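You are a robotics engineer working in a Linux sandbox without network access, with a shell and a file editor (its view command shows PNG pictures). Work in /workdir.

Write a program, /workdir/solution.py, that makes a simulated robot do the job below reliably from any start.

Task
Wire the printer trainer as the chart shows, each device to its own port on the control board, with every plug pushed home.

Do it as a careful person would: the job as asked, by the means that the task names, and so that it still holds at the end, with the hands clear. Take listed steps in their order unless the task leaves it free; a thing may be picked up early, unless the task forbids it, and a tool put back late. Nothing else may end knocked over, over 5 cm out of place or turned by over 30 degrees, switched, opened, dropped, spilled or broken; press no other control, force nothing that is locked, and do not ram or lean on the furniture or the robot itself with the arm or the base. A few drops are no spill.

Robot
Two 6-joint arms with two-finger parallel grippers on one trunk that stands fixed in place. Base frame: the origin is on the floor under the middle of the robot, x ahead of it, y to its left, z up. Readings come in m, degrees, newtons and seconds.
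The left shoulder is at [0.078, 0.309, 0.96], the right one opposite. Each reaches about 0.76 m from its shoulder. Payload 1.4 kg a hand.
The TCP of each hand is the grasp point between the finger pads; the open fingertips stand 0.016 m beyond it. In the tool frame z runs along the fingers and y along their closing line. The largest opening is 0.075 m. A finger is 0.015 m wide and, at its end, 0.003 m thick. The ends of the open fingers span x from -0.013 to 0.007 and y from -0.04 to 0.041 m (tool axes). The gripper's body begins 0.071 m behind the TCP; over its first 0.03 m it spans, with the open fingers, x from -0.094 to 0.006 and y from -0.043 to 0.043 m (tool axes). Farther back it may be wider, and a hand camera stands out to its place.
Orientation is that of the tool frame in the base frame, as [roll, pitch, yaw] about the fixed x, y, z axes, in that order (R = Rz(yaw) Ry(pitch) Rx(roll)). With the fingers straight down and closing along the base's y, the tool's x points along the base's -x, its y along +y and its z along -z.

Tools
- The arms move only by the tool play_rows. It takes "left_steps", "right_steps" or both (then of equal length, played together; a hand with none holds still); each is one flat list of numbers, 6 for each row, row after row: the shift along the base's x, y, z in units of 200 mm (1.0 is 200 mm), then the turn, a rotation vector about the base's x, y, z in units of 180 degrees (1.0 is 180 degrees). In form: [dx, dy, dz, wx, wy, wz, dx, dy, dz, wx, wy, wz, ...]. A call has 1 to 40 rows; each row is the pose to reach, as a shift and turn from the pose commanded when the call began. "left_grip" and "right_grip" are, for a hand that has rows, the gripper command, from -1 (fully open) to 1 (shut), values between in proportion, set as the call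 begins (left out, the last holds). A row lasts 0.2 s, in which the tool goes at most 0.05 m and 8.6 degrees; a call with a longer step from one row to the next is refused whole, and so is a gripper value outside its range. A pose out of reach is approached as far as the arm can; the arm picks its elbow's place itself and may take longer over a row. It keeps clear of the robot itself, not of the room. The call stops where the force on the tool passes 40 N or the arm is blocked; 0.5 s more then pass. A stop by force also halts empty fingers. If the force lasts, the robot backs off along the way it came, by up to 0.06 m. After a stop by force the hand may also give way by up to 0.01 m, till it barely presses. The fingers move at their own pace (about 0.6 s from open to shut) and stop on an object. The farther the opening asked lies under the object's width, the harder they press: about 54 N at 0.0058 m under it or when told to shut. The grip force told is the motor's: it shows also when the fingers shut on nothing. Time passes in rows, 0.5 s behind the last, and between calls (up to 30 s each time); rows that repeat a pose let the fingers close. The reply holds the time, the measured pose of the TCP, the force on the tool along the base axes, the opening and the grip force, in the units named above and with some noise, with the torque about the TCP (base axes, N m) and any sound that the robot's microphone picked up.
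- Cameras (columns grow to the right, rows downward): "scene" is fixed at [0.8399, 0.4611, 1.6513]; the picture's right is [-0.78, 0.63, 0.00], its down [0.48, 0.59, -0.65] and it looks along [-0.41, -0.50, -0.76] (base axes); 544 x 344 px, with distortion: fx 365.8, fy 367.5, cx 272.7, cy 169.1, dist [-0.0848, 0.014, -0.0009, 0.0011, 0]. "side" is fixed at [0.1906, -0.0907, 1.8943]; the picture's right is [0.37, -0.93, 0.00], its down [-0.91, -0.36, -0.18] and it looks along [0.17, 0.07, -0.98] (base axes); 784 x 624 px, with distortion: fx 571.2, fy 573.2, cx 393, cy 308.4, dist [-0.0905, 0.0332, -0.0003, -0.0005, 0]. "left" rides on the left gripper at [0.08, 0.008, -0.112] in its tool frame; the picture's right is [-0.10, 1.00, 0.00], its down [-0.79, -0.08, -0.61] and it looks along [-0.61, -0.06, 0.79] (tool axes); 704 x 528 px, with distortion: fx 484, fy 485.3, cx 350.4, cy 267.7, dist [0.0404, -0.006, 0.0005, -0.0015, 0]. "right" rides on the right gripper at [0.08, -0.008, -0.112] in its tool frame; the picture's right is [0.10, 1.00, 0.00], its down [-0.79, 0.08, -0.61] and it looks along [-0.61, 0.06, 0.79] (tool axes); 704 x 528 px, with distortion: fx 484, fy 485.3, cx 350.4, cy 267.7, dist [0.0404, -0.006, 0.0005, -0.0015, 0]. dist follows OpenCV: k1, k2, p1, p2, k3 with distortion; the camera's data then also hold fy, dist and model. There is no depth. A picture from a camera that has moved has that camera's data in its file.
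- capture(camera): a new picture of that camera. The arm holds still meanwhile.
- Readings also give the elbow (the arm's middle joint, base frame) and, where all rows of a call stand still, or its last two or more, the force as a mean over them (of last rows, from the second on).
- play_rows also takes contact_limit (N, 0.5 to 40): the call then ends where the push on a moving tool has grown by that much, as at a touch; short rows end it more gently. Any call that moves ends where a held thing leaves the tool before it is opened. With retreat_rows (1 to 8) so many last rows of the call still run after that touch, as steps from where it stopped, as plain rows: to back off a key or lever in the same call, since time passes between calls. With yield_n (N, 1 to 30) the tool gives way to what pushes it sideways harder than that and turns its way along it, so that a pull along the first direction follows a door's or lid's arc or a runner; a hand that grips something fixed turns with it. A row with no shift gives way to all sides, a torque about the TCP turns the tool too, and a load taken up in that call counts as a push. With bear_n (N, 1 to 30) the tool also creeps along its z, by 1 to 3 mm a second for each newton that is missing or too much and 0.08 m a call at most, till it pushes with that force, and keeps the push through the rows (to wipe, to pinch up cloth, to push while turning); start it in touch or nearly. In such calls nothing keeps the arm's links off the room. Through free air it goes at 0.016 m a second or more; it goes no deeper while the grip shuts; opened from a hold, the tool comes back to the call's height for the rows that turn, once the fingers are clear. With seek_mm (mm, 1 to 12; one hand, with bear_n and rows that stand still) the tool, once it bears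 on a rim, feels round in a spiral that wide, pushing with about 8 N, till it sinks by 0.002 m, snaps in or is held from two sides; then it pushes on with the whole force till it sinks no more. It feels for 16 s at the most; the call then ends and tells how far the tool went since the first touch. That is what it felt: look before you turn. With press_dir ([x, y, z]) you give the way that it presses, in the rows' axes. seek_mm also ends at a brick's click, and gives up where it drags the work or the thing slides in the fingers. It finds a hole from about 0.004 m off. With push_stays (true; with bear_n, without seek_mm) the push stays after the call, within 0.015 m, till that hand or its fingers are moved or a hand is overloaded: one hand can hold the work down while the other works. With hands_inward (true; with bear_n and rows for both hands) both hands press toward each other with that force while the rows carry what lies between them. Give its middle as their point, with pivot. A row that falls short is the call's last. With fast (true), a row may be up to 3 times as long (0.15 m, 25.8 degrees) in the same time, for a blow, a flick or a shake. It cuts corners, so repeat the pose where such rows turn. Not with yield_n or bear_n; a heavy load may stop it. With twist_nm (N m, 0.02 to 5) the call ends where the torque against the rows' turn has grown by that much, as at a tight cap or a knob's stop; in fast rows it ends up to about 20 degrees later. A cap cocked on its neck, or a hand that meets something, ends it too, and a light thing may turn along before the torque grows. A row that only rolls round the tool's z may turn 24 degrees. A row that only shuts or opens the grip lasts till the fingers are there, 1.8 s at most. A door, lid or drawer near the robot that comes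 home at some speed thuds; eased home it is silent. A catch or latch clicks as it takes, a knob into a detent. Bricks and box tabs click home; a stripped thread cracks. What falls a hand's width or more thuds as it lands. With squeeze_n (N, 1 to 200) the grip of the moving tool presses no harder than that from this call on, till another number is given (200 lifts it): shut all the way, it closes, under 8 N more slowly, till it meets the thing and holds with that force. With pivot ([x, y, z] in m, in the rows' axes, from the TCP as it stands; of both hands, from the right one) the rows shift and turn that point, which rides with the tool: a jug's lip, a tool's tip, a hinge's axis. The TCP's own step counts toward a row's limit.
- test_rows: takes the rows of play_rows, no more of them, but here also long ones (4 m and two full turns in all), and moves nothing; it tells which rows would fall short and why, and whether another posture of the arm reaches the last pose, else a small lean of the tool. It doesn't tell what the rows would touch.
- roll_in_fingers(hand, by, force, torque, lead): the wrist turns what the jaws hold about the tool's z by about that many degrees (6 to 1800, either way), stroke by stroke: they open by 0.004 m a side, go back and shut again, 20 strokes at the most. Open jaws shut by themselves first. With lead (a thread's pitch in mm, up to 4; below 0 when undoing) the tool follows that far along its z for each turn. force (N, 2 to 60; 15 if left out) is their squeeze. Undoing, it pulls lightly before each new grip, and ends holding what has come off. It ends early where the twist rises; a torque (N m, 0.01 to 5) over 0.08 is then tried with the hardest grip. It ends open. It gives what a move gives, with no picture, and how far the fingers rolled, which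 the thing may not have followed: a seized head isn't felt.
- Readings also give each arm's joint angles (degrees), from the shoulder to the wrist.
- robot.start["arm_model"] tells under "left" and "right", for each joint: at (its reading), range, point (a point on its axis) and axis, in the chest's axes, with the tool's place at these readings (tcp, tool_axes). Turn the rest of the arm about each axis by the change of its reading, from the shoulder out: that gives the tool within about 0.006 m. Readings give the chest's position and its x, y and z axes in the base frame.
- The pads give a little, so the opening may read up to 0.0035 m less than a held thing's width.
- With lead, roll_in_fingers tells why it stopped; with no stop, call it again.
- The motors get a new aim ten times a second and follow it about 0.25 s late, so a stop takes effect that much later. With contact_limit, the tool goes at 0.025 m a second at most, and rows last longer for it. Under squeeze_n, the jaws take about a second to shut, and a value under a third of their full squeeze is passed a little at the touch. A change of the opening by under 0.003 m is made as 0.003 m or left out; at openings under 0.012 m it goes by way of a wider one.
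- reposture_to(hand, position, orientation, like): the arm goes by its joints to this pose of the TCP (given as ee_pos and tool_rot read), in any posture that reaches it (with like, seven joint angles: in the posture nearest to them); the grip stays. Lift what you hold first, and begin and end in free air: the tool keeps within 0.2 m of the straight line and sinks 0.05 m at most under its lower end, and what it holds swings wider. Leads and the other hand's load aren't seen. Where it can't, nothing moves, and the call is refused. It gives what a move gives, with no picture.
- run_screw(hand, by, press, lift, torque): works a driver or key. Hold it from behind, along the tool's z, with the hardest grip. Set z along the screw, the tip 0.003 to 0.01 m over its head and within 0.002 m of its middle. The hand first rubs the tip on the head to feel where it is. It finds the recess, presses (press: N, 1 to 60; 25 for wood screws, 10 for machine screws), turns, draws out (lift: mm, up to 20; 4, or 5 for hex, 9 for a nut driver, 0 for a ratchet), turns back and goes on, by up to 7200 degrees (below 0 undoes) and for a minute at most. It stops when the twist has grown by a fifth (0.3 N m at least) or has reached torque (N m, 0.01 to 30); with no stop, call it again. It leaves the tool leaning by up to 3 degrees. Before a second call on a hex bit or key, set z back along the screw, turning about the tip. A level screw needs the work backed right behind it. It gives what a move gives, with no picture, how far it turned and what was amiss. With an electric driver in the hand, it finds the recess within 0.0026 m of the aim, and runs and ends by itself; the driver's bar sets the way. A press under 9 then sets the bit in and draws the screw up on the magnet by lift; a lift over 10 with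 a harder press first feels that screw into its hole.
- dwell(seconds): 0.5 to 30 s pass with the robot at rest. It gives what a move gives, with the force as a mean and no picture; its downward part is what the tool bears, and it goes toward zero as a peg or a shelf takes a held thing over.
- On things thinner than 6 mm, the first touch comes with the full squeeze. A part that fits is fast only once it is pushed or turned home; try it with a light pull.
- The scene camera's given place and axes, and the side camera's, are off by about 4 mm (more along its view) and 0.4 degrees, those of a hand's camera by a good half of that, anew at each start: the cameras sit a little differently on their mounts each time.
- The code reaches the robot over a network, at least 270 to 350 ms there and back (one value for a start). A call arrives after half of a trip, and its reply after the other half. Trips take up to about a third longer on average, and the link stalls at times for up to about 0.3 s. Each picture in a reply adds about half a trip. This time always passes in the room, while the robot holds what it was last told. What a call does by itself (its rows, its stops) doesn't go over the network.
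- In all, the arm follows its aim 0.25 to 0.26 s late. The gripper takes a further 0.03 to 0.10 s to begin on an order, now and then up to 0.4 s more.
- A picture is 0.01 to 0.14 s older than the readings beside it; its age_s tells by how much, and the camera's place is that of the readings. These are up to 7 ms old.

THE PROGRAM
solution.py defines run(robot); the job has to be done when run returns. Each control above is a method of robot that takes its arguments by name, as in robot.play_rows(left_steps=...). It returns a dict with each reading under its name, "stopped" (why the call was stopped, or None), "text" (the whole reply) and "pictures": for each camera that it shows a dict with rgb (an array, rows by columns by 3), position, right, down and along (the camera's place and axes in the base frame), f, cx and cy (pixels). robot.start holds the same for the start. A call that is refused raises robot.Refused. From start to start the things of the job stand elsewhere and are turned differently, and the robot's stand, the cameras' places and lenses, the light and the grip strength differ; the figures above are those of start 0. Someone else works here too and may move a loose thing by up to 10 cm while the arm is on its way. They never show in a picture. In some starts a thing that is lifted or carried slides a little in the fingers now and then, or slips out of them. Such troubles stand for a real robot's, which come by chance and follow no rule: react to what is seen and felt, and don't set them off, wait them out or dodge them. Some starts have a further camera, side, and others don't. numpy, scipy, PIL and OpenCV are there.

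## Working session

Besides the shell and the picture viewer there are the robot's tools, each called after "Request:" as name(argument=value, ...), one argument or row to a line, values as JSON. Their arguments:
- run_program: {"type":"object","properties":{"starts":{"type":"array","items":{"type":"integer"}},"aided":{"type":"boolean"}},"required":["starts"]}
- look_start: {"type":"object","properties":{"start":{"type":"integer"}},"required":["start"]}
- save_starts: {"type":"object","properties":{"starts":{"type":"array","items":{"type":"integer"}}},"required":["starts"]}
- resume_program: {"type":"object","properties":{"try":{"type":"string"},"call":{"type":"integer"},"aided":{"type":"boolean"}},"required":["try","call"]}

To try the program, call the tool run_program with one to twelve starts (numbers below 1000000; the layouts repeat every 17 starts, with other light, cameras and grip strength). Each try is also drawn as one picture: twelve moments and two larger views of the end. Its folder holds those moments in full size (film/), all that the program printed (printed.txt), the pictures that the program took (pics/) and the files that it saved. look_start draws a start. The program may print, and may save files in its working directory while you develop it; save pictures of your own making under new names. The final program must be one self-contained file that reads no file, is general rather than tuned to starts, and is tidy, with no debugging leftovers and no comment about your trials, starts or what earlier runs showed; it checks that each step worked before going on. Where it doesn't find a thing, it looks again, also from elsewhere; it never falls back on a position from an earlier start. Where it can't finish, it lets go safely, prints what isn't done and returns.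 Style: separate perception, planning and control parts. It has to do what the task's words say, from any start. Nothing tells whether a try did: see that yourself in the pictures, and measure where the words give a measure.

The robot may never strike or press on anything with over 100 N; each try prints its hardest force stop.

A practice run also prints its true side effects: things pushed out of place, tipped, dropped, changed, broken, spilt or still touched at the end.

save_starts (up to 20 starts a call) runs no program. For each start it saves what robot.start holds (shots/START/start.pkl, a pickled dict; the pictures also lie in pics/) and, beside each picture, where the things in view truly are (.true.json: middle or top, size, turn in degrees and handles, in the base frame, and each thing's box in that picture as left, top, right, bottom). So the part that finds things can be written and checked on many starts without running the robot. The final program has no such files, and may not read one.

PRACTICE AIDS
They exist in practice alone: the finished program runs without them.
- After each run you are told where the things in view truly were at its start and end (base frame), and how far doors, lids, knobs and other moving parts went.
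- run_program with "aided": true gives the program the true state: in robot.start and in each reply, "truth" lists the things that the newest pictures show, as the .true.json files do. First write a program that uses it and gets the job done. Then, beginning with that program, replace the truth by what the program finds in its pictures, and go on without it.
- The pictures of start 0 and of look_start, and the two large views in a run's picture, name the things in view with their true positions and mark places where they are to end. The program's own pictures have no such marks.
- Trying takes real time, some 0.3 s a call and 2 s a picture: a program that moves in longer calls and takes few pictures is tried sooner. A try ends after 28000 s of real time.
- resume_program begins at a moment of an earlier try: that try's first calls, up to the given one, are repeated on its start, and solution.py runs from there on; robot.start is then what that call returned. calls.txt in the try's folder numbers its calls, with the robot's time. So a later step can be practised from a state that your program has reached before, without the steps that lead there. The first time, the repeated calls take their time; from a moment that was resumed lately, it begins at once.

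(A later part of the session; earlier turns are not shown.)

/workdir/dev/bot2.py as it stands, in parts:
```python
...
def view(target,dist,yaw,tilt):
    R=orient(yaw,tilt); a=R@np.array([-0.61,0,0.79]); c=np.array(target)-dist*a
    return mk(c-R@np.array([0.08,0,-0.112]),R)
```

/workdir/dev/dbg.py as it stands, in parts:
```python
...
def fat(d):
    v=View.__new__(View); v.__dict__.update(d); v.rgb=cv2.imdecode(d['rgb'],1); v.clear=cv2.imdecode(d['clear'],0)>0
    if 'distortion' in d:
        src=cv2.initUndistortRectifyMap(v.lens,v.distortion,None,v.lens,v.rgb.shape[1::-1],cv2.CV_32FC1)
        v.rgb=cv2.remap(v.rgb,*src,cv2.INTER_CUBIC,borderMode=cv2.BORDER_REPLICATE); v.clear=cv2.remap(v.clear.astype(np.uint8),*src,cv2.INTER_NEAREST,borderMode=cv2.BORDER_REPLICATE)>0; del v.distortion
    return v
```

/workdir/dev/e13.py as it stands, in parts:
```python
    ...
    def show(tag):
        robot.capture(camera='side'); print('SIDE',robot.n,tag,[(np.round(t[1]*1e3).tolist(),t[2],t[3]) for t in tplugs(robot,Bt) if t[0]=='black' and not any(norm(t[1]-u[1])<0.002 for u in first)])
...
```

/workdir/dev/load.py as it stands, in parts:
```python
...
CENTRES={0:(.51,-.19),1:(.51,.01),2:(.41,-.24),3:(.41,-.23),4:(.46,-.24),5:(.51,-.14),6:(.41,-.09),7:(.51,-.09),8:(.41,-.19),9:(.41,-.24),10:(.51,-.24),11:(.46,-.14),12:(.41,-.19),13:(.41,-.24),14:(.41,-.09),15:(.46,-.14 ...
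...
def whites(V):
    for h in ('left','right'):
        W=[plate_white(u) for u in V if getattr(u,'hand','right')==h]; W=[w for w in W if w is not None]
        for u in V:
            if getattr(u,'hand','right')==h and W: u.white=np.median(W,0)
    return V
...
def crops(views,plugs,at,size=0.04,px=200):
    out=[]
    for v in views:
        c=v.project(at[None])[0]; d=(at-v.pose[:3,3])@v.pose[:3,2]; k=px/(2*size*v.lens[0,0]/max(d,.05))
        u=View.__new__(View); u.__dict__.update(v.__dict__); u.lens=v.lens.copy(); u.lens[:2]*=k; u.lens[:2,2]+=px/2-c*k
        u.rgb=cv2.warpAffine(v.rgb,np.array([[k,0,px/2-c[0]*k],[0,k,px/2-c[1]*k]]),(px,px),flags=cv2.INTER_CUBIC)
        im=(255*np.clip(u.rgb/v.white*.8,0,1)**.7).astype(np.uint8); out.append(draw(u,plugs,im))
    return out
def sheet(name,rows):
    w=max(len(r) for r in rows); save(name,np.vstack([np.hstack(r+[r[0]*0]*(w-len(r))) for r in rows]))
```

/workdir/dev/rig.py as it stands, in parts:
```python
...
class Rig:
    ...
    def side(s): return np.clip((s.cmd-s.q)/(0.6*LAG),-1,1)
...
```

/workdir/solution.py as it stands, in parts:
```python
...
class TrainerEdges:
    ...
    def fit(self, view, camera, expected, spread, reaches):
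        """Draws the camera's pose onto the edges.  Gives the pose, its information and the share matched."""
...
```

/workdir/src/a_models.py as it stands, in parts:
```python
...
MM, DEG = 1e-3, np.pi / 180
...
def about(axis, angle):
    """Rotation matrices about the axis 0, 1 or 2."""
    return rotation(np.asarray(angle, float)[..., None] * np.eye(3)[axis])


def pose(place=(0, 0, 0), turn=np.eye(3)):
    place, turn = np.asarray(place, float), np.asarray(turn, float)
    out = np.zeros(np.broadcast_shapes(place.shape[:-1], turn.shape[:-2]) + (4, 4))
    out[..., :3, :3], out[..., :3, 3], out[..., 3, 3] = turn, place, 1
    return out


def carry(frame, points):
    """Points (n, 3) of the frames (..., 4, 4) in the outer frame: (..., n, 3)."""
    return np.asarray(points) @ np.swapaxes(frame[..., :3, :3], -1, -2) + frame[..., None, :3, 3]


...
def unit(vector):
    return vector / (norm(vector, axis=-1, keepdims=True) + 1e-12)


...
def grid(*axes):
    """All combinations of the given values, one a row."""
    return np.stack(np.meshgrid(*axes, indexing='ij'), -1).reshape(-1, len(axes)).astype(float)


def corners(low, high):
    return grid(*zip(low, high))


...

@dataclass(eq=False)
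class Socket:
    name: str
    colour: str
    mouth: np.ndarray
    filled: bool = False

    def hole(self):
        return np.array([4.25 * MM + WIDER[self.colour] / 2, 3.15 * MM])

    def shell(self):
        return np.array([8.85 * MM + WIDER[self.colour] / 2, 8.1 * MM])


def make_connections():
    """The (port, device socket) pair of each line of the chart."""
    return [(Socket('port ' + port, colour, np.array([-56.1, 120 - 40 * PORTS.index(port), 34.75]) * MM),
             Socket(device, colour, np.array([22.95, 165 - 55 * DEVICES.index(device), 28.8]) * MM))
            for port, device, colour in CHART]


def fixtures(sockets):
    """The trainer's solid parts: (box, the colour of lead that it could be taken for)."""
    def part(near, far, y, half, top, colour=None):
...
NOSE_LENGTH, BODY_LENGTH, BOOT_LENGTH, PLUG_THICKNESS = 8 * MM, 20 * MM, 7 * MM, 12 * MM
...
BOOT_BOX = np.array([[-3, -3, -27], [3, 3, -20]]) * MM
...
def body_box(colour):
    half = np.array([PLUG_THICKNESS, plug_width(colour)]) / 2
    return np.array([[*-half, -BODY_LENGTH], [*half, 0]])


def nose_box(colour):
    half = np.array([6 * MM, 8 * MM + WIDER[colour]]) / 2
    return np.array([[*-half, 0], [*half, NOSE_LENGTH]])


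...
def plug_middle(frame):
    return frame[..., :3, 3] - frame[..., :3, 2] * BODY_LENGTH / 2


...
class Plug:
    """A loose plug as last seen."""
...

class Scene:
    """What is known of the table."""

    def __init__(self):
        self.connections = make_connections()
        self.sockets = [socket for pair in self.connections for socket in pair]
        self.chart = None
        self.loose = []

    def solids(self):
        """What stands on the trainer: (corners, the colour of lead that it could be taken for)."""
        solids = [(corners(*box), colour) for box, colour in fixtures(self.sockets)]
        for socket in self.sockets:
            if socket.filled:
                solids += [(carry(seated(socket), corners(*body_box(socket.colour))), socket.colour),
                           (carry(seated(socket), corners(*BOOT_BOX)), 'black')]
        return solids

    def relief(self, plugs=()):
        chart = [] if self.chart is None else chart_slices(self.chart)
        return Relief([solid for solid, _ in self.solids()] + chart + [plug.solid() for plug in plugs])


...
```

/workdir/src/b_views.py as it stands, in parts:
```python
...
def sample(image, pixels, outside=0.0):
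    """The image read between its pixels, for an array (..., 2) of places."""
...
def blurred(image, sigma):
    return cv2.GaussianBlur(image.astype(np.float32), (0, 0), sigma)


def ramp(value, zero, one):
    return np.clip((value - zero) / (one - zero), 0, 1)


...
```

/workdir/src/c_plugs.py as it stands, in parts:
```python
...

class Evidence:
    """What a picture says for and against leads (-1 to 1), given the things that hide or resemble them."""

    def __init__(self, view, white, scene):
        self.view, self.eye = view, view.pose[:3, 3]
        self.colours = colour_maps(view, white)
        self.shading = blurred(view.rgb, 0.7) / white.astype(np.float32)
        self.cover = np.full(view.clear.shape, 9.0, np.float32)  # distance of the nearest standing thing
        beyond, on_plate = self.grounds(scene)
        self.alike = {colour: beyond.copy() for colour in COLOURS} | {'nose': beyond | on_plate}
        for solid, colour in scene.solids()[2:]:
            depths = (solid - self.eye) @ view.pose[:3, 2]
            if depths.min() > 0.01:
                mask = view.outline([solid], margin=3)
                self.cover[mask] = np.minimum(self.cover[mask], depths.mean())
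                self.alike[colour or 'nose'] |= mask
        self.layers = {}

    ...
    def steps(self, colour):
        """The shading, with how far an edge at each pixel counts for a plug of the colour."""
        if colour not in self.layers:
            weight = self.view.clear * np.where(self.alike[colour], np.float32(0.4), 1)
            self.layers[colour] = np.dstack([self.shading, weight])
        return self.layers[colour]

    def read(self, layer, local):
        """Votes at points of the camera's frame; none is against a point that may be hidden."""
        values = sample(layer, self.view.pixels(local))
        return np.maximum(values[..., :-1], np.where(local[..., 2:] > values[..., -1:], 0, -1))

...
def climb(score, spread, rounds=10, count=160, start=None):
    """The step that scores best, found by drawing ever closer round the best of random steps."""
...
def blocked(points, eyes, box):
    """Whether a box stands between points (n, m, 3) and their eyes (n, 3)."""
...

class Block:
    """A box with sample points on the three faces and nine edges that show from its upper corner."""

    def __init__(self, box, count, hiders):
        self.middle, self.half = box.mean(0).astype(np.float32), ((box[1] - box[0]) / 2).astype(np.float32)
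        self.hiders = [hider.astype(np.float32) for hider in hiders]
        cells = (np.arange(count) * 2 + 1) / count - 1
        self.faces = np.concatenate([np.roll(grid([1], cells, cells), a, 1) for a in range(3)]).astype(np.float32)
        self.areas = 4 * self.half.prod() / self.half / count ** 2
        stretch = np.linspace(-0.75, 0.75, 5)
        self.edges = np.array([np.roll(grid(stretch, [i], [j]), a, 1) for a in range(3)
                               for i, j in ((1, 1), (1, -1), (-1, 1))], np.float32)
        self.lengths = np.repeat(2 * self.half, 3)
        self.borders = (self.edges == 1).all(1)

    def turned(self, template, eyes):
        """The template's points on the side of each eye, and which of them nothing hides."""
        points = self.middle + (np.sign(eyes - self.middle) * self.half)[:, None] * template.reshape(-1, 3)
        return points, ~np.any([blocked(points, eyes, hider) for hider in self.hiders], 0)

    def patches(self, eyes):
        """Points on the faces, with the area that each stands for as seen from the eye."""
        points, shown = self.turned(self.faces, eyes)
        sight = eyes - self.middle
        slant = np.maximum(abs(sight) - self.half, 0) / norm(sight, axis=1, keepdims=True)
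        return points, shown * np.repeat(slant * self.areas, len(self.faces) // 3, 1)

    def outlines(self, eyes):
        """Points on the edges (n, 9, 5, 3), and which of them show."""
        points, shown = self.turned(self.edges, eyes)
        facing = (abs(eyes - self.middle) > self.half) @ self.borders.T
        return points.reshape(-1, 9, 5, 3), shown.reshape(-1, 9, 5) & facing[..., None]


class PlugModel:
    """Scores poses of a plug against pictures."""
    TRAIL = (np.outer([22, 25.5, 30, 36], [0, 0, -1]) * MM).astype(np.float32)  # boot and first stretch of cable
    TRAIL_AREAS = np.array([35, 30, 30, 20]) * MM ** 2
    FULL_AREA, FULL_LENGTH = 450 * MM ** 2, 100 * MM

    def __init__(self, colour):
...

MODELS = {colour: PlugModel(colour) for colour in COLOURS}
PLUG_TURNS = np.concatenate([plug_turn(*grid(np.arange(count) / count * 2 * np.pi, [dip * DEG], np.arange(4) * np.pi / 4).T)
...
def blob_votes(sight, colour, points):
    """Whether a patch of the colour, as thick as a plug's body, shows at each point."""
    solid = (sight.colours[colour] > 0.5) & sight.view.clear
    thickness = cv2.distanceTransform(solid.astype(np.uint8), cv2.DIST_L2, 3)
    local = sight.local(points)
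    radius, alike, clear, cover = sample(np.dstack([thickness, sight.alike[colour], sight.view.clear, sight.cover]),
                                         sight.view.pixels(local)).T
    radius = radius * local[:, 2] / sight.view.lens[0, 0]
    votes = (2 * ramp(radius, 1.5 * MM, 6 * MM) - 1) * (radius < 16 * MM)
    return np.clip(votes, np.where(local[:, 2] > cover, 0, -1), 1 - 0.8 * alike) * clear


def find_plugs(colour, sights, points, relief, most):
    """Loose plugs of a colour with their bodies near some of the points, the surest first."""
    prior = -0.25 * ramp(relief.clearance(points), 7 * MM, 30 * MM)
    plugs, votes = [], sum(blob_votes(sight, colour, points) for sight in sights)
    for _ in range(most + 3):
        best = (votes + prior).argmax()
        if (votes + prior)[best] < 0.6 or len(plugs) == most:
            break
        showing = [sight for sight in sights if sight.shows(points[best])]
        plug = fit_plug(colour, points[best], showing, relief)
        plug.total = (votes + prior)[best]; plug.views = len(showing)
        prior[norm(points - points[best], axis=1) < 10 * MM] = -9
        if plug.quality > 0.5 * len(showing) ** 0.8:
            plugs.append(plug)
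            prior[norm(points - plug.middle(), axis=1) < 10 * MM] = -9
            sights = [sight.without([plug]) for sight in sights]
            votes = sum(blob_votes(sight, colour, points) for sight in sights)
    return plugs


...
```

View /workdir/pics/m1.png

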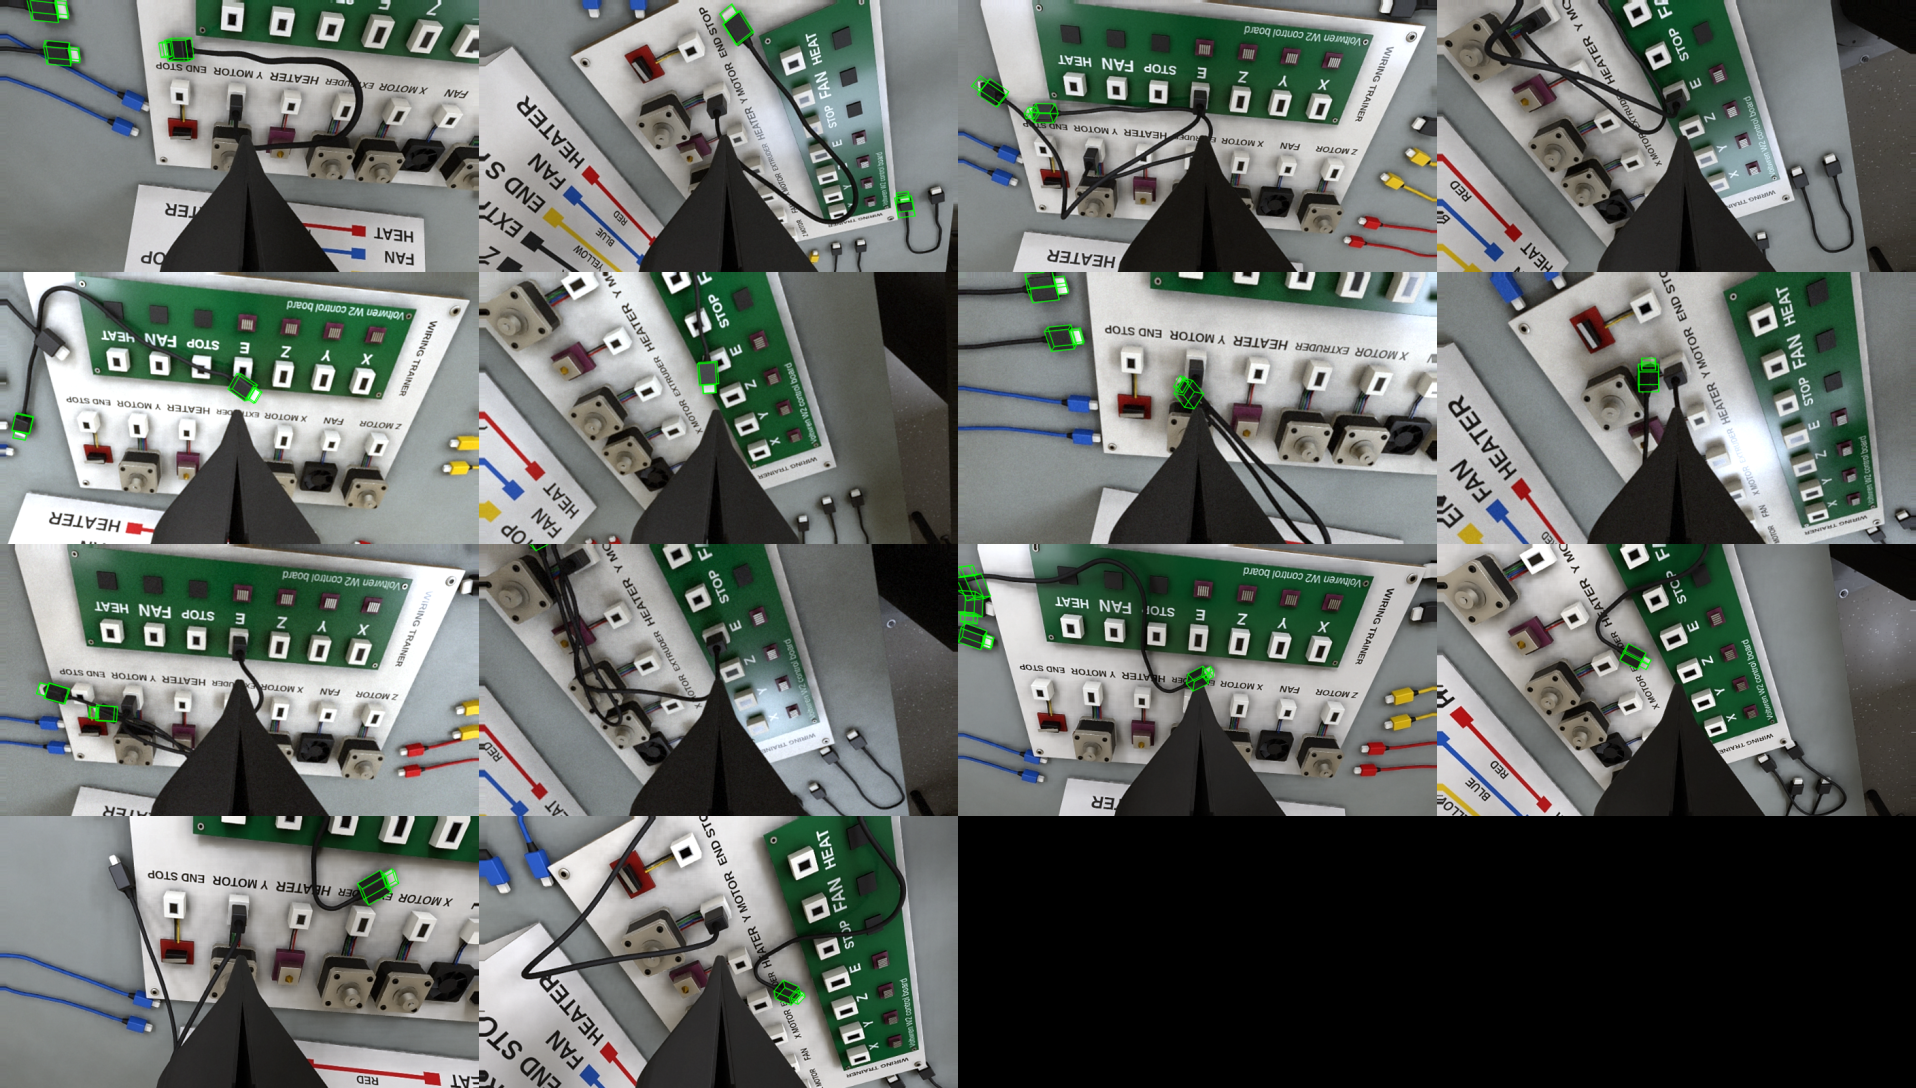

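```bash
cd /workdir; python - <<'E'
s=open('src/c_plugs.py').read()
old=s[s.index("    solid = (sight.colours[colour] > 0.5)"):s.index("def find_plugs(")]
new='''    thickness = [cv2.distanceTransform(((sight.colours[colour] > level) & sight.view.clear).astype(np.uint8), cv2.DIST_L2, 3)
                 for level in (0.55, 0.15)]
    local = sight.local(points)
    pixels = sight.view.pixels(local)
    values = sample(np.dstack(thickness + [sight.alike[colour], sight.cover]), pixels)
    radii = values[:, :2] * local[:, 2:] / sight.view.lens[0, 0]
    votes = ((2 * ramp(radii, 1.5 * MM, 6 * MM) - 1) * (radii < 16 * MM) - [0, 0.25]).max(1)
    return np.clip(votes, np.where(local[:, 2] > values[:, 3], 0, -1), 1 - 0.8 * values[:, 2]) * sample(sight.view.clear, pixels)


'''
s=s.replace(old,new)
s+='''

def fit_hold(hold, sight, spread, touch=None):
    """How a plug sits in the fingers, given how it is expected to; also the quality of the fit.

    One picture tells little of the distance.  touch(frames) gives the gap to something that the nose is known to touch.
    """
    model, tool, spread = MODELS[hold.colour], sight.view.tool, np.array(spread)
    around = plug_middle(tool @ hold.frame())

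    def score(steps, edges=2.0):
        frames = tool @ hold.frame(steps)
        doubt = ((steps / spread) ** 2).sum(1) + (0 if touch is None else np.minimum(touch(frames) / (0.4 * MM), 3.5) ** 2)
        return model.score(frames, [sight], around, edges, masked=False) - doubt / 100

    seeds = np.random.default_rng(0).normal(0, spread, (800, 4))
    scores, fits = score(seeds), []
    for _ in range(3):
        start = seeds[scores.argmax()]
        fits.append(climb(score, np.minimum(spread, [1.5 * MM, 0.5 * MM, 1.5 * MM, 6 * DEG]), 8, 100, start))
        scores[abs(seeds[:, 3] - start[3]) < spread[3] / 2] = -9
    step, quality = max(fits, key=lambda fit: fit[1])
    return hold.moved(step), quality
'''
open('src/c_plugs.py','w').write(s)
s=open('src/a_models.py').read()
s=s.replace('''class Scene:''','''@dataclass
class Hold:
    """A plug in the fingers: the middle of its body in the tool frame, and its angle from the fingers.

    The angle is positive with the nose toward the camera's side.
    """
    colour: str
    middle: np.ndarray
    angle: float
    sideways: bool = False  # held by its wide faces

    def frame(self, steps=np.zeros(4)):
        turn = about(1, self.angle + steps[..., 3]) @ about(2, self.sideways * np.pi / 2)
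        return pose(self.middle + steps[..., :3], turn) @ pose([0, 0, BODY_LENGTH / 2])

    def moved(self, step):
        return Hold(self.colour, self.middle + step[:3], self.angle + step[3], self.sideways)

    def tip(self):
        return carry(self.frame(), [[0, 0, NOSE_LENGTH]])[0]


class Scene:''')
open('src/a_models.py','w').write(s)
E
cat > dev/t15.py <<'E'
exec(open('/workdir/dev/load.py').read())
rows=[]; errs=[]
for run,n in (('018',0),('018',2),('018',4),('018',11),('015',0),('015',4)):
    L=pickle.load(open('runs/%s_start%d/log.pkl'%(run,n),'rb')); V=whites([fat(e[1]) for e in L]); B=np.r_[CENTRES[n],.74]; prev=None
    for i,(e,v) in enumerate(zip(L,V)):
        if e[0] in ('lifted','pushed','pivoted','over') and e[4]>.01:
            if e[0]=='pushed' and prev=='over': continue
            if e[0]==prev: continue
            prev=e[0]
            t=min([t for t in e[2] if 'plug' in t['name']],key=lambda t:norm(np.array(t['centre'])-B-v.tool[:3,3])); c=np.array(t['centre'])-B
            loc=carry(inv(v.tool),[c])[0]; nn=about(2,t['yaw']*DEG)@np.array([0,np.sin(t['tilt']*DEG),np.cos(t['tilt']*DEG)])
            cands=[v.tool[:3,:3].T@(nn*[u,u,-1]) for u in (1,-1)]; ths=[np.arctan2(m[0],m[2])/DEG for m in cands]
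            g=Hold('black',np.array([-2,0,13])*MM,75*DEG) if e[0]=='lifted' else Hold('black',np.array([-5,0,17])*MM,35*DEG)
            t0=time.time(); h,q=fit_hold(g,Evidence(v,v.white,Scene()),[5*MM,1*MM,5*MM,20*DEG]); th=min(ths,key=lambda a:abs(a-h.angle/DEG))
            ray=unit(h.middle-e[3][:3,3]); err=h.middle-(loc-h.frame()[:3,2]*0.0005); 
            print(run,n,i,'%-8s'%e[0],v.registered,'q %.2f'%q,(h.middle*1e3).round(1),'th %.1f'%(h.angle/DEG),'true %.1f'%th,'depth err %.1f lateral %.1f y %.1f'%(err@ray*1e3,np.cross(err,ray)[1]*1e3,err[1]*1e3),'%.2fs'%(time.time()-t0))
            rows+=crops([v],[Plug('black',v.tool@h.frame())],carry(v.tool,[h.middle])[0],0.025,200)
sheet('pics/m1.png',[rows[i:i+9] for i in range(0,len(rows),9)])
E
python dev/t15.py
```

```text
018 0 5 lifted   True q 1.26 [-1.6  0.5 12.1] th 69.1 true 74.7 depth err -0.2 lateral 0.3 y 0.2 0.14s
018 0 6 pushed   True q 0.79 [-4.4  0.5  9.9] th 60.4 true 57.9 depth err -7.9 lateral -0.1 y 0.5 0.13s
018 0 7 pivoted  True q 0.66 [-5.1  1.1 10.5] th 60.7 true 55.0 depth err -6.2 lateral -0.4 y 1.2 0.13s
018 0 8 over     True q 0.96 [-6.5  0.8 13. ] th 63.1 true 15.9 depth err -4.9 lateral -0.2 y 0.3 0.14s
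018 0 15 lifted   False q 1.31 [-5.4  0.8 13.7] th 67.9 true 74.5 depth err 1.2 lateral 1.1 y 1.1 0.13s
018 0 16 pushed   True q 0.87 [-13.9   0.6  18.5] th 23.4 true 23.0 depth err 4.8 lateral 0.5 y 0.6 0.13s
018 0 17 pivoted  True q 0.76 [-13.9   1.2  18.3] th 22.3 true 21.7 depth err 5.4 lateral -0.0 y 0.6 0.13s
018 0 18 over     True q 0.78 [2.  1.  7.5] th 62.3 true 23.0 depth err -13.7 lateral -7.1 y 0.5 0.14s
018 2 5 lifted   True q 1.28 [ 0.6 -0.4 16.6] th 68.8 true 75.0 depth err 2.1 lateral 0.4 y -4.8 0.13s
018 2 6 pushed   True q 0.94 [-2.9 -0.2 15.5] th 65.1 true 88.8 depth err 6.1 lateral 2.1 y -3.8 0.13s
018 2 7 pivoted  True q 0.94 [-9.3 -0.1 19.6] th 62.7 true 99.8 depth err 14.1 lateral 3.7 y -0.7 0.12s
018 2 8 over     True q 0.99 [-3.4 -0.1 17.7] th 98.6 true 99.2 depth err 7.8 lateral -0.1 y -0.1 0.14s
018 4 5 lifted   True q 1.36 [ 2.1  0.2 15. ] th 70.3 true 75.3 depth err 1.6 lateral -0.2 y 0.5 0.13s
018 4 6 pushed   True q 0.73 [-6.2  0.1 22.6] th 28.0 true 27.9 depth err 4.9 lateral 0.9 y 0.1 0.13s
018 4 7 pivoted  True q 0.86 [-6.5  0.1 22.8] th 24.7 true 27.5 depth err 5.8 lateral 0.0 y -0.7 0.13s
018 4 8 over     True q 0.91 [ 2.  -0.4 10.8] th 65.1 true 27.1 depth err -9.3 lateral -0.6 y 0.2 0.13s
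018 4 29 lifted   True q 1.23 [-0.5  0.  14.8] th 68.8 true 74.8 depth err 2.1 lateral 0.3 y 0.7 0.13s
018 4 30 pushed   True q 0.80 [-6.9 -0.  20.1] th 37.3 true 36.5 depth err 4.5 lateral -0.1 y 0.4 0.13s
018 4 31 pivoted  True q 0.87 [-7.5  0.6 21.1] th 32.8 true 32.4 depth err 6.2 lateral 0.1 y -0.3 0.13s
018 4 32 over     True q 0.86 [-5.3 -0.  20.9] th 64.1 true 36.0 depth err 4.2 lateral -1.1 y 0.5 0.14s
018 11 5 lifted   False q 1.18 [-4.2 -0.5 15.1] th 67.9 true 75.3 depth err 6.7 lateral 4.3 y -0.3 0.12s
018 11 6 pushed   False q 1.02 [-8.2 -0.7 19.1] th 62.5 true 45.3 depth err 5.4 lateral -3.4 y 0.2 0.13s
018 11 7 pivoted  True q 1.07 [-10.4  -0.3  22.4] th 62.5 true 47.2 depth err 9.1 lateral -1.2 y 1.6 0.13s
018 11 8 over     True q 0.98 [-2.8 -0.3  9.6] th 66.1 true 46.8 depth err -4.6 lateral -0.9 y 0.0 0.14s
018 11 21 lifted   True q 1.35 [-4.4 -0.2 18.4] th 68.7 true 74.1 depth err 3.7 lateral -0.5 y -0.5 0.13s
018 11 22 pushed   True q 0.83 [-11.2  -0.7  20.7] th 36.8 true 28.8 depth err 1.6 lateral 0.5 y -0.4 0.13s
018 11 23 pivoted  True q 0.79 [-4.  -0.1 11.5] th 60.6 true 41.0 depth err -9.8 lateral -0.2 y 0.4 0.13s
018 11 24 over     True q 1.08 [-3.6 -0.4 11.6] th 62.8 true 30.0 depth err -10.5 lateral -0.8 y 0.7 0.13s
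015 0 5 lifted   True q 1.21 [-5.5  0.6 12.3] th 68.7 true 73.9 depth err 1.5 lateral -0.2 y 0.8 0.13s
015 4 5 lifted   True q 1.34 [ 2.4  0.1 14.9] th 70.7 true 75.8 depth err 1.6 lateral 0.5 y 0.3 0.14s
015 4 6 pushed   True q 0.72 [-6.9 -0.  22.9] th 24.8 true 21.2 depth err 4.4 lateral 0.0 y 0.1 0.13s
015 4 7 pivoted  True q 0.79 [ 0.9  0.  11.8] th 62.0 true 48.7 depth err -8.4 lateral -0.6 y -0.9 0.13s
015 4 8 over     True q 0.92 [-3.9 -0.7 18.2] th 47.3 true 20.5 depth err -0.2 lateral 0.5 y -0.6 0.14s
```

View /workdir/pics/m1.png

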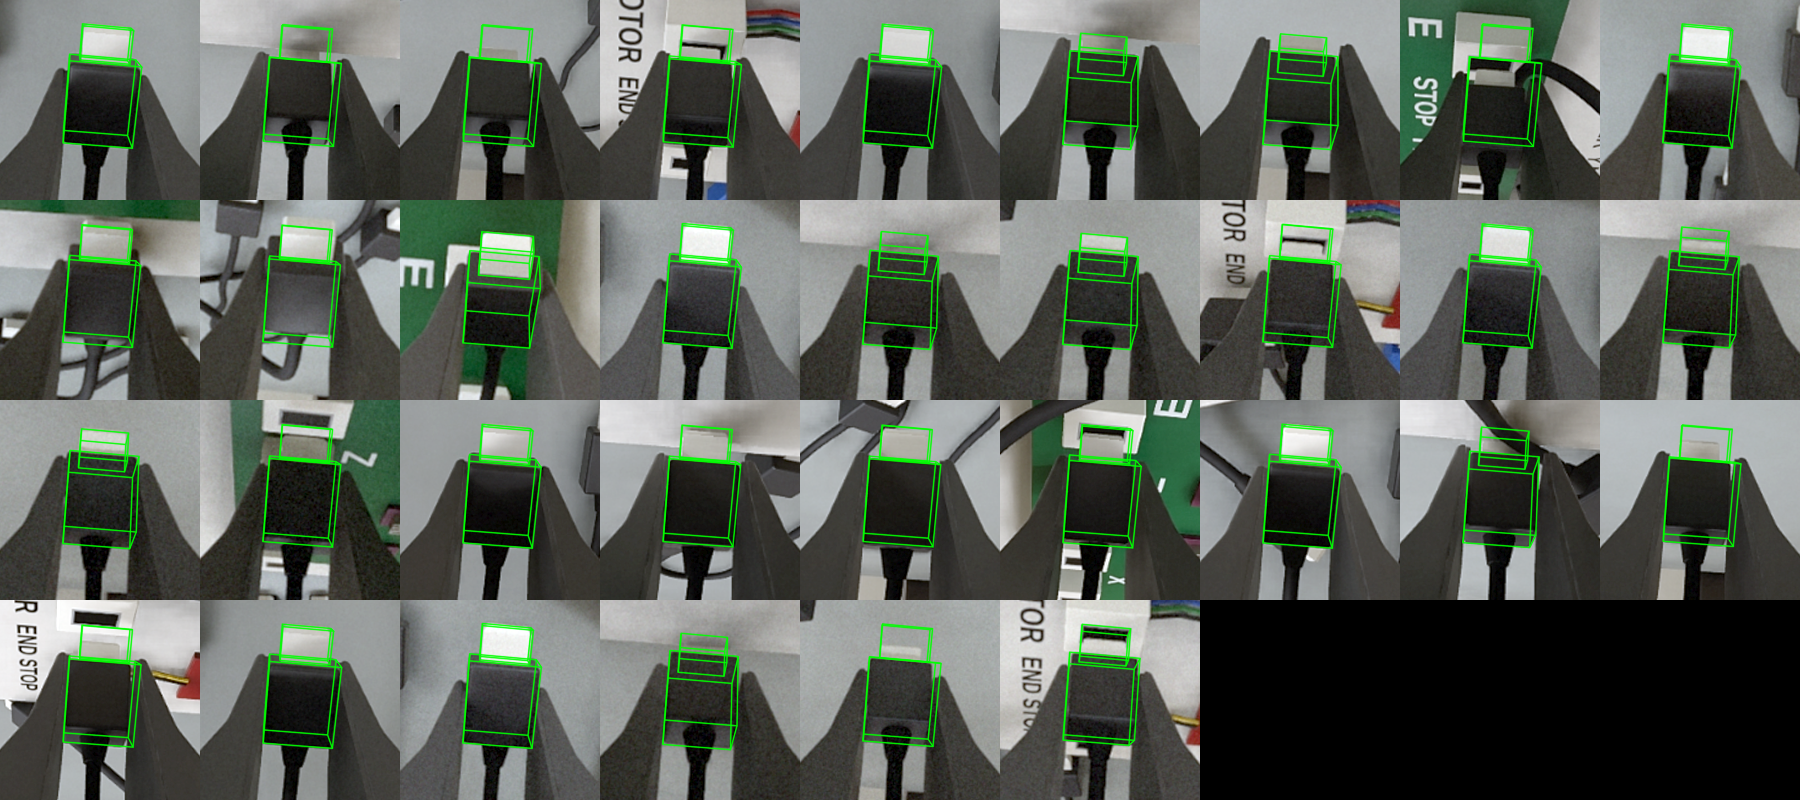

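```bash
cd /workdir; python - <<'E'
s=open('src/c_plugs.py').read()
old=s[s.index("class Block:"):s.index("MODELS = {")]
new='''class Block:
    """A rounded box with sample points on the three faces and nine edges that show from its upper corner."""
    CORNERS = np.array([[1, 1], [1, -1], [-1, 1]])  # the inner edge and the two of the outline

    def __init__(self, box, radius, count, hiders):
        self.middle, self.half, self.radius = box.mean(0), (box[1] - box[0]) / 2, radius
        self.hiders = [hider.astype(np.float32) for hider in hiders]
        cells = (np.arange(count) * 2 + 1) / count - 1
        self.faces = np.concatenate([np.roll(grid([1], cells, cells), a, 1) for a in range(3)]) * self.half
        self.areas = 4 * self.half.prod() / self.half / count ** 2
        edges = np.array([[np.roll(grid(np.linspace(-0.8, 0.8, 5), [i], [j]), a, 1) for i, j in self.CORNERS] for a in range(3)])
        self.edges = edges * (self.half - radius)
        self.borders = (edges == 1).all(2)

    def turned(self, points, eyes):
        """The points mirrored to the side of each eye, and which of them nothing hides."""
        points = (self.middle + np.sign(eyes - self.middle)[:, None] * points).astype(np.float32)
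        return points, ~np.any([blocked(points, eyes, hider) for hider in self.hiders], 0)

    def patches(self, eyes):
        """Points on the faces, with the area that each stands for as seen from the eye."""
        points, shown = self.turned(self.faces, eyes)
        sight = eyes - self.middle
        slant = np.maximum(abs(sight) - self.half, 0) / norm(sight, axis=1, keepdims=True)
        return points, shown * np.repeat(slant * self.areas, len(self.faces) // 3, 1)

    def outlines(self, eyes):
        """Points on the edges (eyes, direction, corner, along, 3), and which of them show."""
        sight = abs(eyes - self.middle)
        bulge = np.zeros((len(eyes), 3, 3, 1, 3))
        for a in range(3):
            others = [(a + 1) % 3, (a + 2) % 3]
            bulge[:, a, :, 0][..., others] = unit(sight[:, others[::-1]])[:, None] * self.CORNERS
            bulge[:, a, 0, 0, others] = np.sqrt(0.5)
        points, shown = self.turned((self.edges + self.radius * bulge).reshape(len(eyes), -1, 3), eyes)
        facing = ((sight > self.half)[:, None, None] & self.borders).any(-1)
        return points.reshape(-1, 3, 3, 5, 3), shown.reshape(-1, 3, 3, 5) & facing[..., None]


class PlugModel:
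    """Scores poses of a plug against pictures."""
    TRAIL = (np.outer([22, 25.5, 30, 36], [0, 0, -1]) * MM).astype(np.float32)  # boot and first stretch of cable
    TRAIL_AREAS = np.array([35, 30, 30, 20]) * MM ** 2
    FULL_AREA, FULL_LENGTH = 450 * MM ** 2, 100 * MM

    def __init__(self, colour):
        self.colour = colour
        body, nose = body_box(colour), nose_box(colour)
        self.body, self.nose = Block(body, P_R * MM, 4, [nose, BOOT_BOX]), Block(nose, 0.5 * MM, 3, [body])
        self.corners = np.r_[corners(*body), corners(*nose)]

    def areas(self, sight, local, eyes, distance):
        """Votes of the faces less their unevenness, weighted by the room that they take up in the picture."""
        layer, total = sight.layer(self.colour, 2.0), 0
        for kind, block in enumerate((self.body, self.nose)):
            points, areas = block.patches(eyes)
            points = carry(local, points)
            shade = sample(sight.shade, sight.view.pixels(points)).reshape(len(eyes), 3, -1)
            weights = areas.reshape(shade.shape) + 1e-12
            uneven = abs(shade - np.average(shade, 2, weights)[..., None]).reshape(areas.shape)
            total = total + ((sight.read(layer, points)[..., kind] - P_U * ramp(uneven, 0.01, 0.1)) * areas).sum(1)
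        trail = np.broadcast_to(self.TRAIL, (len(eyes), 4, 3))
        areas = self.TRAIL_AREAS * ~blocked(trail, eyes, self.nose.hiders[0]) * norm(unit(eyes)[:, :2], axis=1)[:, None]
        total = total + (sight.read(layer, carry(local, trail))[..., ::2].max(-1) * areas).sum(1)
        return total * (distance / norm(eyes - self.body.middle, axis=1)) ** 2 / self.FULL_AREA

    def edges(self, sight, local, eyes, masked):
        """Steps of brightness or colour across the edges."""
        total = 0
        for block in (self.body, self.nose):
            points, shown = block.outlines(eyes)
            if block is self.nose:
                shown &= points[..., 2] > 0.9 * MM
            pixels = sight.view.pixels(carry(local, points.reshape(len(eyes), -1, 3))).reshape(-1, 3, 3, 5, 2)
            along = pixels[..., -1, :] - pixels[..., 0, :]
            across = unit(along)[..., None, ::-1] * np.float32([1, -1])
            one, other = (sample(sight.steps(self.colour), pixels + side * across) for side in (1, -1))
            step = norm(((one - other)[..., :3] * shown[..., None]).sum(-2), axis=-1) / np.maximum(shown.sum(-1), 1)
            weight = (shown * np.minimum(one[..., 3], other[..., 3]) if masked else shown).mean(-1)
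            # An inner edge that falls together with the outline must not count twice.
            apart = abs(((pixels[:, :, 1:, 2] - pixels[:, :, :1, 2]) * across[:, :, :1, 0]).sum(-1))
            weight[:, :, 0] *= ramp(np.where(weight[:, :, 1:] > 0, apart, 9).min(-1), 2, 5)
            length = norm(along, axis=-1) * norm(eyes, axis=1)[:, None, None] / sight.view.lens[0, 0] / 0.7
            total = total + (np.log1p(step / P_S) / np.log1p(0.5 / P_S) * weight * length).sum((1, 2))
        return total / self.FULL_LENGTH

    def score(self, frames, sights, around, edges=1.0, masked=True):
        """Sum over the pictures, each good for about one, of poses near a point."""
        total = 0
        for sight in sights:
            local = (inv(sight.view.pose) @ frames).astype(np.float32)
            eyes = -(local[:, None, :3, 3] @ local[:, :3, :3])[:, 0]
            total = total + self.areas(sight, local, eyes, norm(sight.eye - around))
            if edges:
                total = total + edges * self.edges(sight, local, eyes, masked)
        return total / (1 + edges)


P_R, P_U, P_S = 1.0, 1.0, 0.02
'''
s=s.replace(old,new)
s=s.replace("        self.cover = np.full(","        self.shade = np.sqrt(blurred(self.shading.max(-1), 1.2))\n        self.cover = np.full(")
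open('src/c_plugs.py','w').write(s)
E
cat > dev/t15.py <<'E'
exec(open('/workdir/dev/load.py').read())
D=[]
for run,n in (('018',0),('018',2),('018',4),('018',11),('015',0),('015',4)):
    L=pickle.load(open('runs/%s_start%d/log.pkl'%(run,n),'rb')); V=whites([fat(e[1]) for e in L]); B=np.r_[CENTRES[n],.74]; prev=None
    for i,(e,v) in enumerate(zip(L,V)):
        if e[0] in ('lifted','pushed','pivoted','over') and e[4]>.01:
            if (e[0]=='pushed' and prev=='over') or e[0]==prev: continue
            prev=e[0]
            if not v.registered or n==2: continue
            t=min([t for t in e[2] if 'plug' in t['name']],key=lambda t:norm(np.array(t['centre'])-B-v.tool[:3,3])); c=np.array(t['centre'])-B
            loc=carry(inv(v.tool),[c])[0]; nn=about(2,t['yaw']*DEG)@np.array([0,np.sin(t['tilt']*DEG),np.cos(t['tilt']*DEG)])
            cands=[v.tool[:3,:3].T@(nn*[u,u,-1]) for u in (1,-1)]; ths=[np.arctan2(m[0],m[2])/DEG for m in cands]
            th={('018',0,0):15.5,('018',0,1):22.4,('018',4,0):27.5,('018',4,1):34,('018',11,0):47,('018',11,1):29.5,('015',4,0):21}.get((run,n,int(i>14)))
            th=max(ths) if e[0]=='lifted' else min(ths,key=lambda a:abs(a-th))
            D.append((run,n,i,e[0],v,Evidence(v,v.white,Scene()),loc,th,e[3]))
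def trial(show=False):
    rows=[]; out=[]
    for run,n,i,tag,v,S,loc,th,M in D:
        g=Hold('black',np.array([-2,0,13])*MM,75*DEG) if tag=='lifted' else Hold('black',np.array([-5,0,17])*MM,35*DEG)
        t0=time.time(); h,q=fit_hold(g,S,[5*MM,1*MM,5*MM,20*DEG])
        ray=unit(h.middle-M[:3,3]); err=h.middle-(loc-h.frame()[:3,2]*0.0005); out.append([h.angle/DEG-th,err@ray*1e3,np.cross(err,ray)[1]*1e3,err[1]*1e3])
        if show: print(run,n,i,'%-8s'%tag,'q %.2f'%q,(h.middle*1e3).round(1),'th %.1f'%(h.angle/DEG),'true %.1f'%th,'depth err %.1f lateral %.1f y %.1f'%tuple(out[-1][1:]),'%.2fs'%(time.time()-t0))
        rows+=crops([v],[Plug('black',v.tool@h.frame())],carry(v.tool,[h.middle])[0],0.025,200)
    if show: sheet('pics/m1.png',[rows[i:i+9] for i in range(0,len(rows),9)])
    out=np.array(out); ok=abs(out[:,0])<8; return ok.sum(),len(ok),out[ok].mean(0),out[ok].std(0)
if __name__=='__main__': print(trial(True))
E
python dev/t15.py
```

```text
018 0 5 lifted   q 0.70 [-1.2  0.4 11.6] th 71.3 true 74.7 depth err -0.8 lateral 0.3 y 0.1 0.12s
018 0 6 pushed   q 0.62 [-9.9  0.5 17.1] th 19.1 true 15.9 depth err 1.5 lateral 0.4 y 0.4 0.12s
018 0 7 pivoted  q 0.49 [-10.5   1.2  17.6] th 17.3 true 15.0 depth err 3.0 lateral 0.2 y 1.4 0.12s
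018 0 8 over     q 0.69 [-10.7   1.2  18.3] th 20.7 true 15.9 depth err 2.2 lateral 0.5 y 0.7 0.12s
018 0 16 pushed   q 0.66 [-12.1   0.6  16.5] th 26.2 true 23.0 depth err 2.1 lateral 0.2 y 0.6 0.12s
018 0 17 pivoted  q 0.52 [-12.9   1.2  17.1] th 22.6 true 21.7 depth err 3.9 lateral -0.2 y 0.6 0.11s
018 0 18 over     q 0.54 [-12.4   1.2  16.7] th 19.9 true 23.0 depth err 2.1 lateral 0.1 y 0.8 0.12s
018 4 5 lifted   q 0.79 [ 3.  -0.1 13.5] th 71.5 true 75.3 depth err -0.1 lateral -0.2 y 0.2 0.12s
018 4 6 pushed   q 0.64 [-3.7 -0.3 18.6] th 29.2 true 27.9 depth err 0.2 lateral 0.9 y -0.3 0.11s
018 4 7 pivoted  q 0.74 [-3.6 -0.2 18.3] th 23.3 true 27.5 depth err 0.5 lateral 0.0 y -1.0 0.12s
018 4 8 over     q 0.78 [-4.6 -0.3 20.2] th 25.1 true 27.1 depth err 2.5 lateral 0.1 y 0.3 0.12s
018 4 29 lifted   q 0.74 [ 0.4 -0.2 13.3] th 70.9 true 74.8 depth err 0.3 lateral 0.3 y 0.5 0.11s
018 4 30 pushed   q 0.63 [-5.1 -0.3 17.5] th 37.0 true 36.5 depth err 1.4 lateral -0.1 y 0.1 0.12s
018 4 31 pivoted  q 0.66 [-6.6  0.1 19.6] th 33.3 true 32.4 depth err 4.4 lateral 0.2 y -0.7 0.12s
018 4 32 over     q 0.66 [-5.9 -0.1 18.9] th 40.3 true 36.0 depth err 3.1 lateral 0.6 y 0.4 0.12s
018 11 7 pivoted  q 0.66 [-9.6 -0.5 19.3] th 51.9 true 47.2 depth err 6.2 lateral -0.2 y 1.4 0.12s
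018 11 8 over     q 0.62 [-10.1  -0.3  19.2] th 47.1 true 46.8 depth err 7.5 lateral -0.3 y 0.1 0.12s
018 11 21 lifted   q 0.75 [-3.7 -0.3 17.2] th 70.3 true 74.1 depth err 2.3 lateral -0.4 y -0.6 0.12s
018 11 22 pushed   q 0.63 [-9.3 -1.1 18.4] th 32.0 true 28.8 depth err -1.4 lateral 0.2 y -0.8 0.12s
018 11 23 pivoted  q 0.62 [-10.5   0.   19.6] th 28.8 true 29.0 depth err 0.8 lateral 0.6 y 0.5 0.12s
018 11 24 over     q 0.64 [-9.3 -0.3 18.1] th 27.7 true 30.0 depth err -1.7 lateral 0.3 y 0.8 0.11s
015 0 5 lifted   q 0.68 [-6.   0.7 12.8] th 77.1 true 73.9 depth err 2.2 lateral -0.0 y 0.8 0.12s
015 4 5 lifted   q 0.80 [ 3.2 -0.1 13.6] th 71.5 true 75.8 depth err -0.0 lateral 0.5 y 0.1 0.12s
015 4 6 pushed   q 0.64 [-4.4 -0.3 19.1] th 22.8 true 21.2 depth err -0.2 lateral 0.1 y -0.2 0.12s
015 4 7 pivoted  q 0.70 [-5.2 -0.1 20.6] th 19.3 true 20.7 depth err 2.6 lateral -0.1 y -1.0 0.12s
015 4 8 over     q 0.77 [-5.8 -0.1 21.6] th 22.2 true 20.5 depth err 3.9 lateral 0.4 y 0.1 0.12s
(np.int64(26), 26, array([0.14, 1.87, 0.17, 0.2 ]), array([2.98, 2.15, 0.31, 0.64]))
```

View /workdir/pics/m1.png

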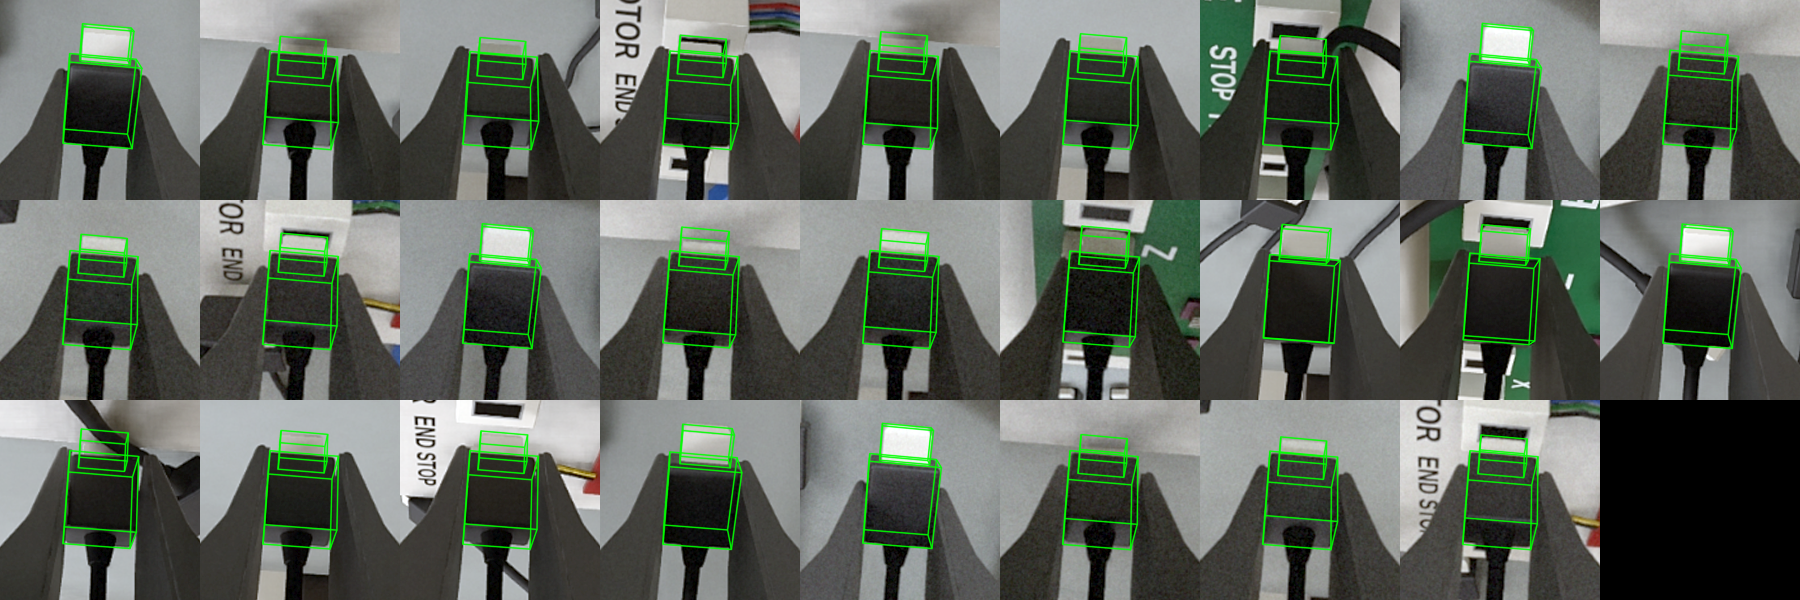

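```bash
cd /workdir; cat > dev/t16.py <<'E'
__name__='x'; exec(open('/workdir/dev/t15.py').read())
import functools
src=open('src/c_plugs.py').read()
for R,U,S_,E in [(1.0,1,.02,2),(1.4,1,.02,2),(1.8,1,.02,2),(1.4,.5,.02,2),(1.4,1,.05,2),(1.4,1,.02,5),(1.4,2,.02,5),(1.4,1,.05,5),(1.4,1,.02,12)]:
    exec(src.replace('P_R, P_U, P_S = 1.0, 1.0, 0.02','P_R, P_U, P_S = %s,%s,%s'%(R,U,S_)).replace('edges=2.0','edges=%s'%E).replace('class Evidence','class Evidence2')); print(R,U,S_,E,*trial())
E
python dev/t16.py
```

```text
1.0 1 0.02 2 26 26 [0.14 1.87 0.17 0.2 ] [2.98 2.15 0.31 0.64]
1.4 1 0.02 2 25 26 [0.49 0.83 0.18 0.1 ] [3.7  2.34 0.29 0.66]
1.8 1 0.02 2 23 26 [0.98 0.18 0.17 0.05] [3.79 2.37 0.27 0.68]
1.4 0.5 0.02 2 24 26 [-0.54  0.3   0.23  0.06] [3.54 1.86 0.3  0.67]
1.4 1 0.05 2 23 26 [-0.35  0.61  0.2   0.07] [3.85 2.04 0.27 0.68]
1.4 1 0.02 5 23 26 [0.29 0.39 0.25 0.09] [2.81 1.61 0.27 0.68]
1.4 2 0.02 5 25 26 [0.91 1.12 0.19 0.13] [2.92 2.33 0.31 0.68]
1.4 1 0.05 5 20 26 [-0.11  0.03  0.27  0.13] [3.07 1.84 0.26 0.65]
1.4 1 0.02 12 21 26 [-0.03  0.07  0.26  0.09] [3.25 1.67 0.27 0.67]
```

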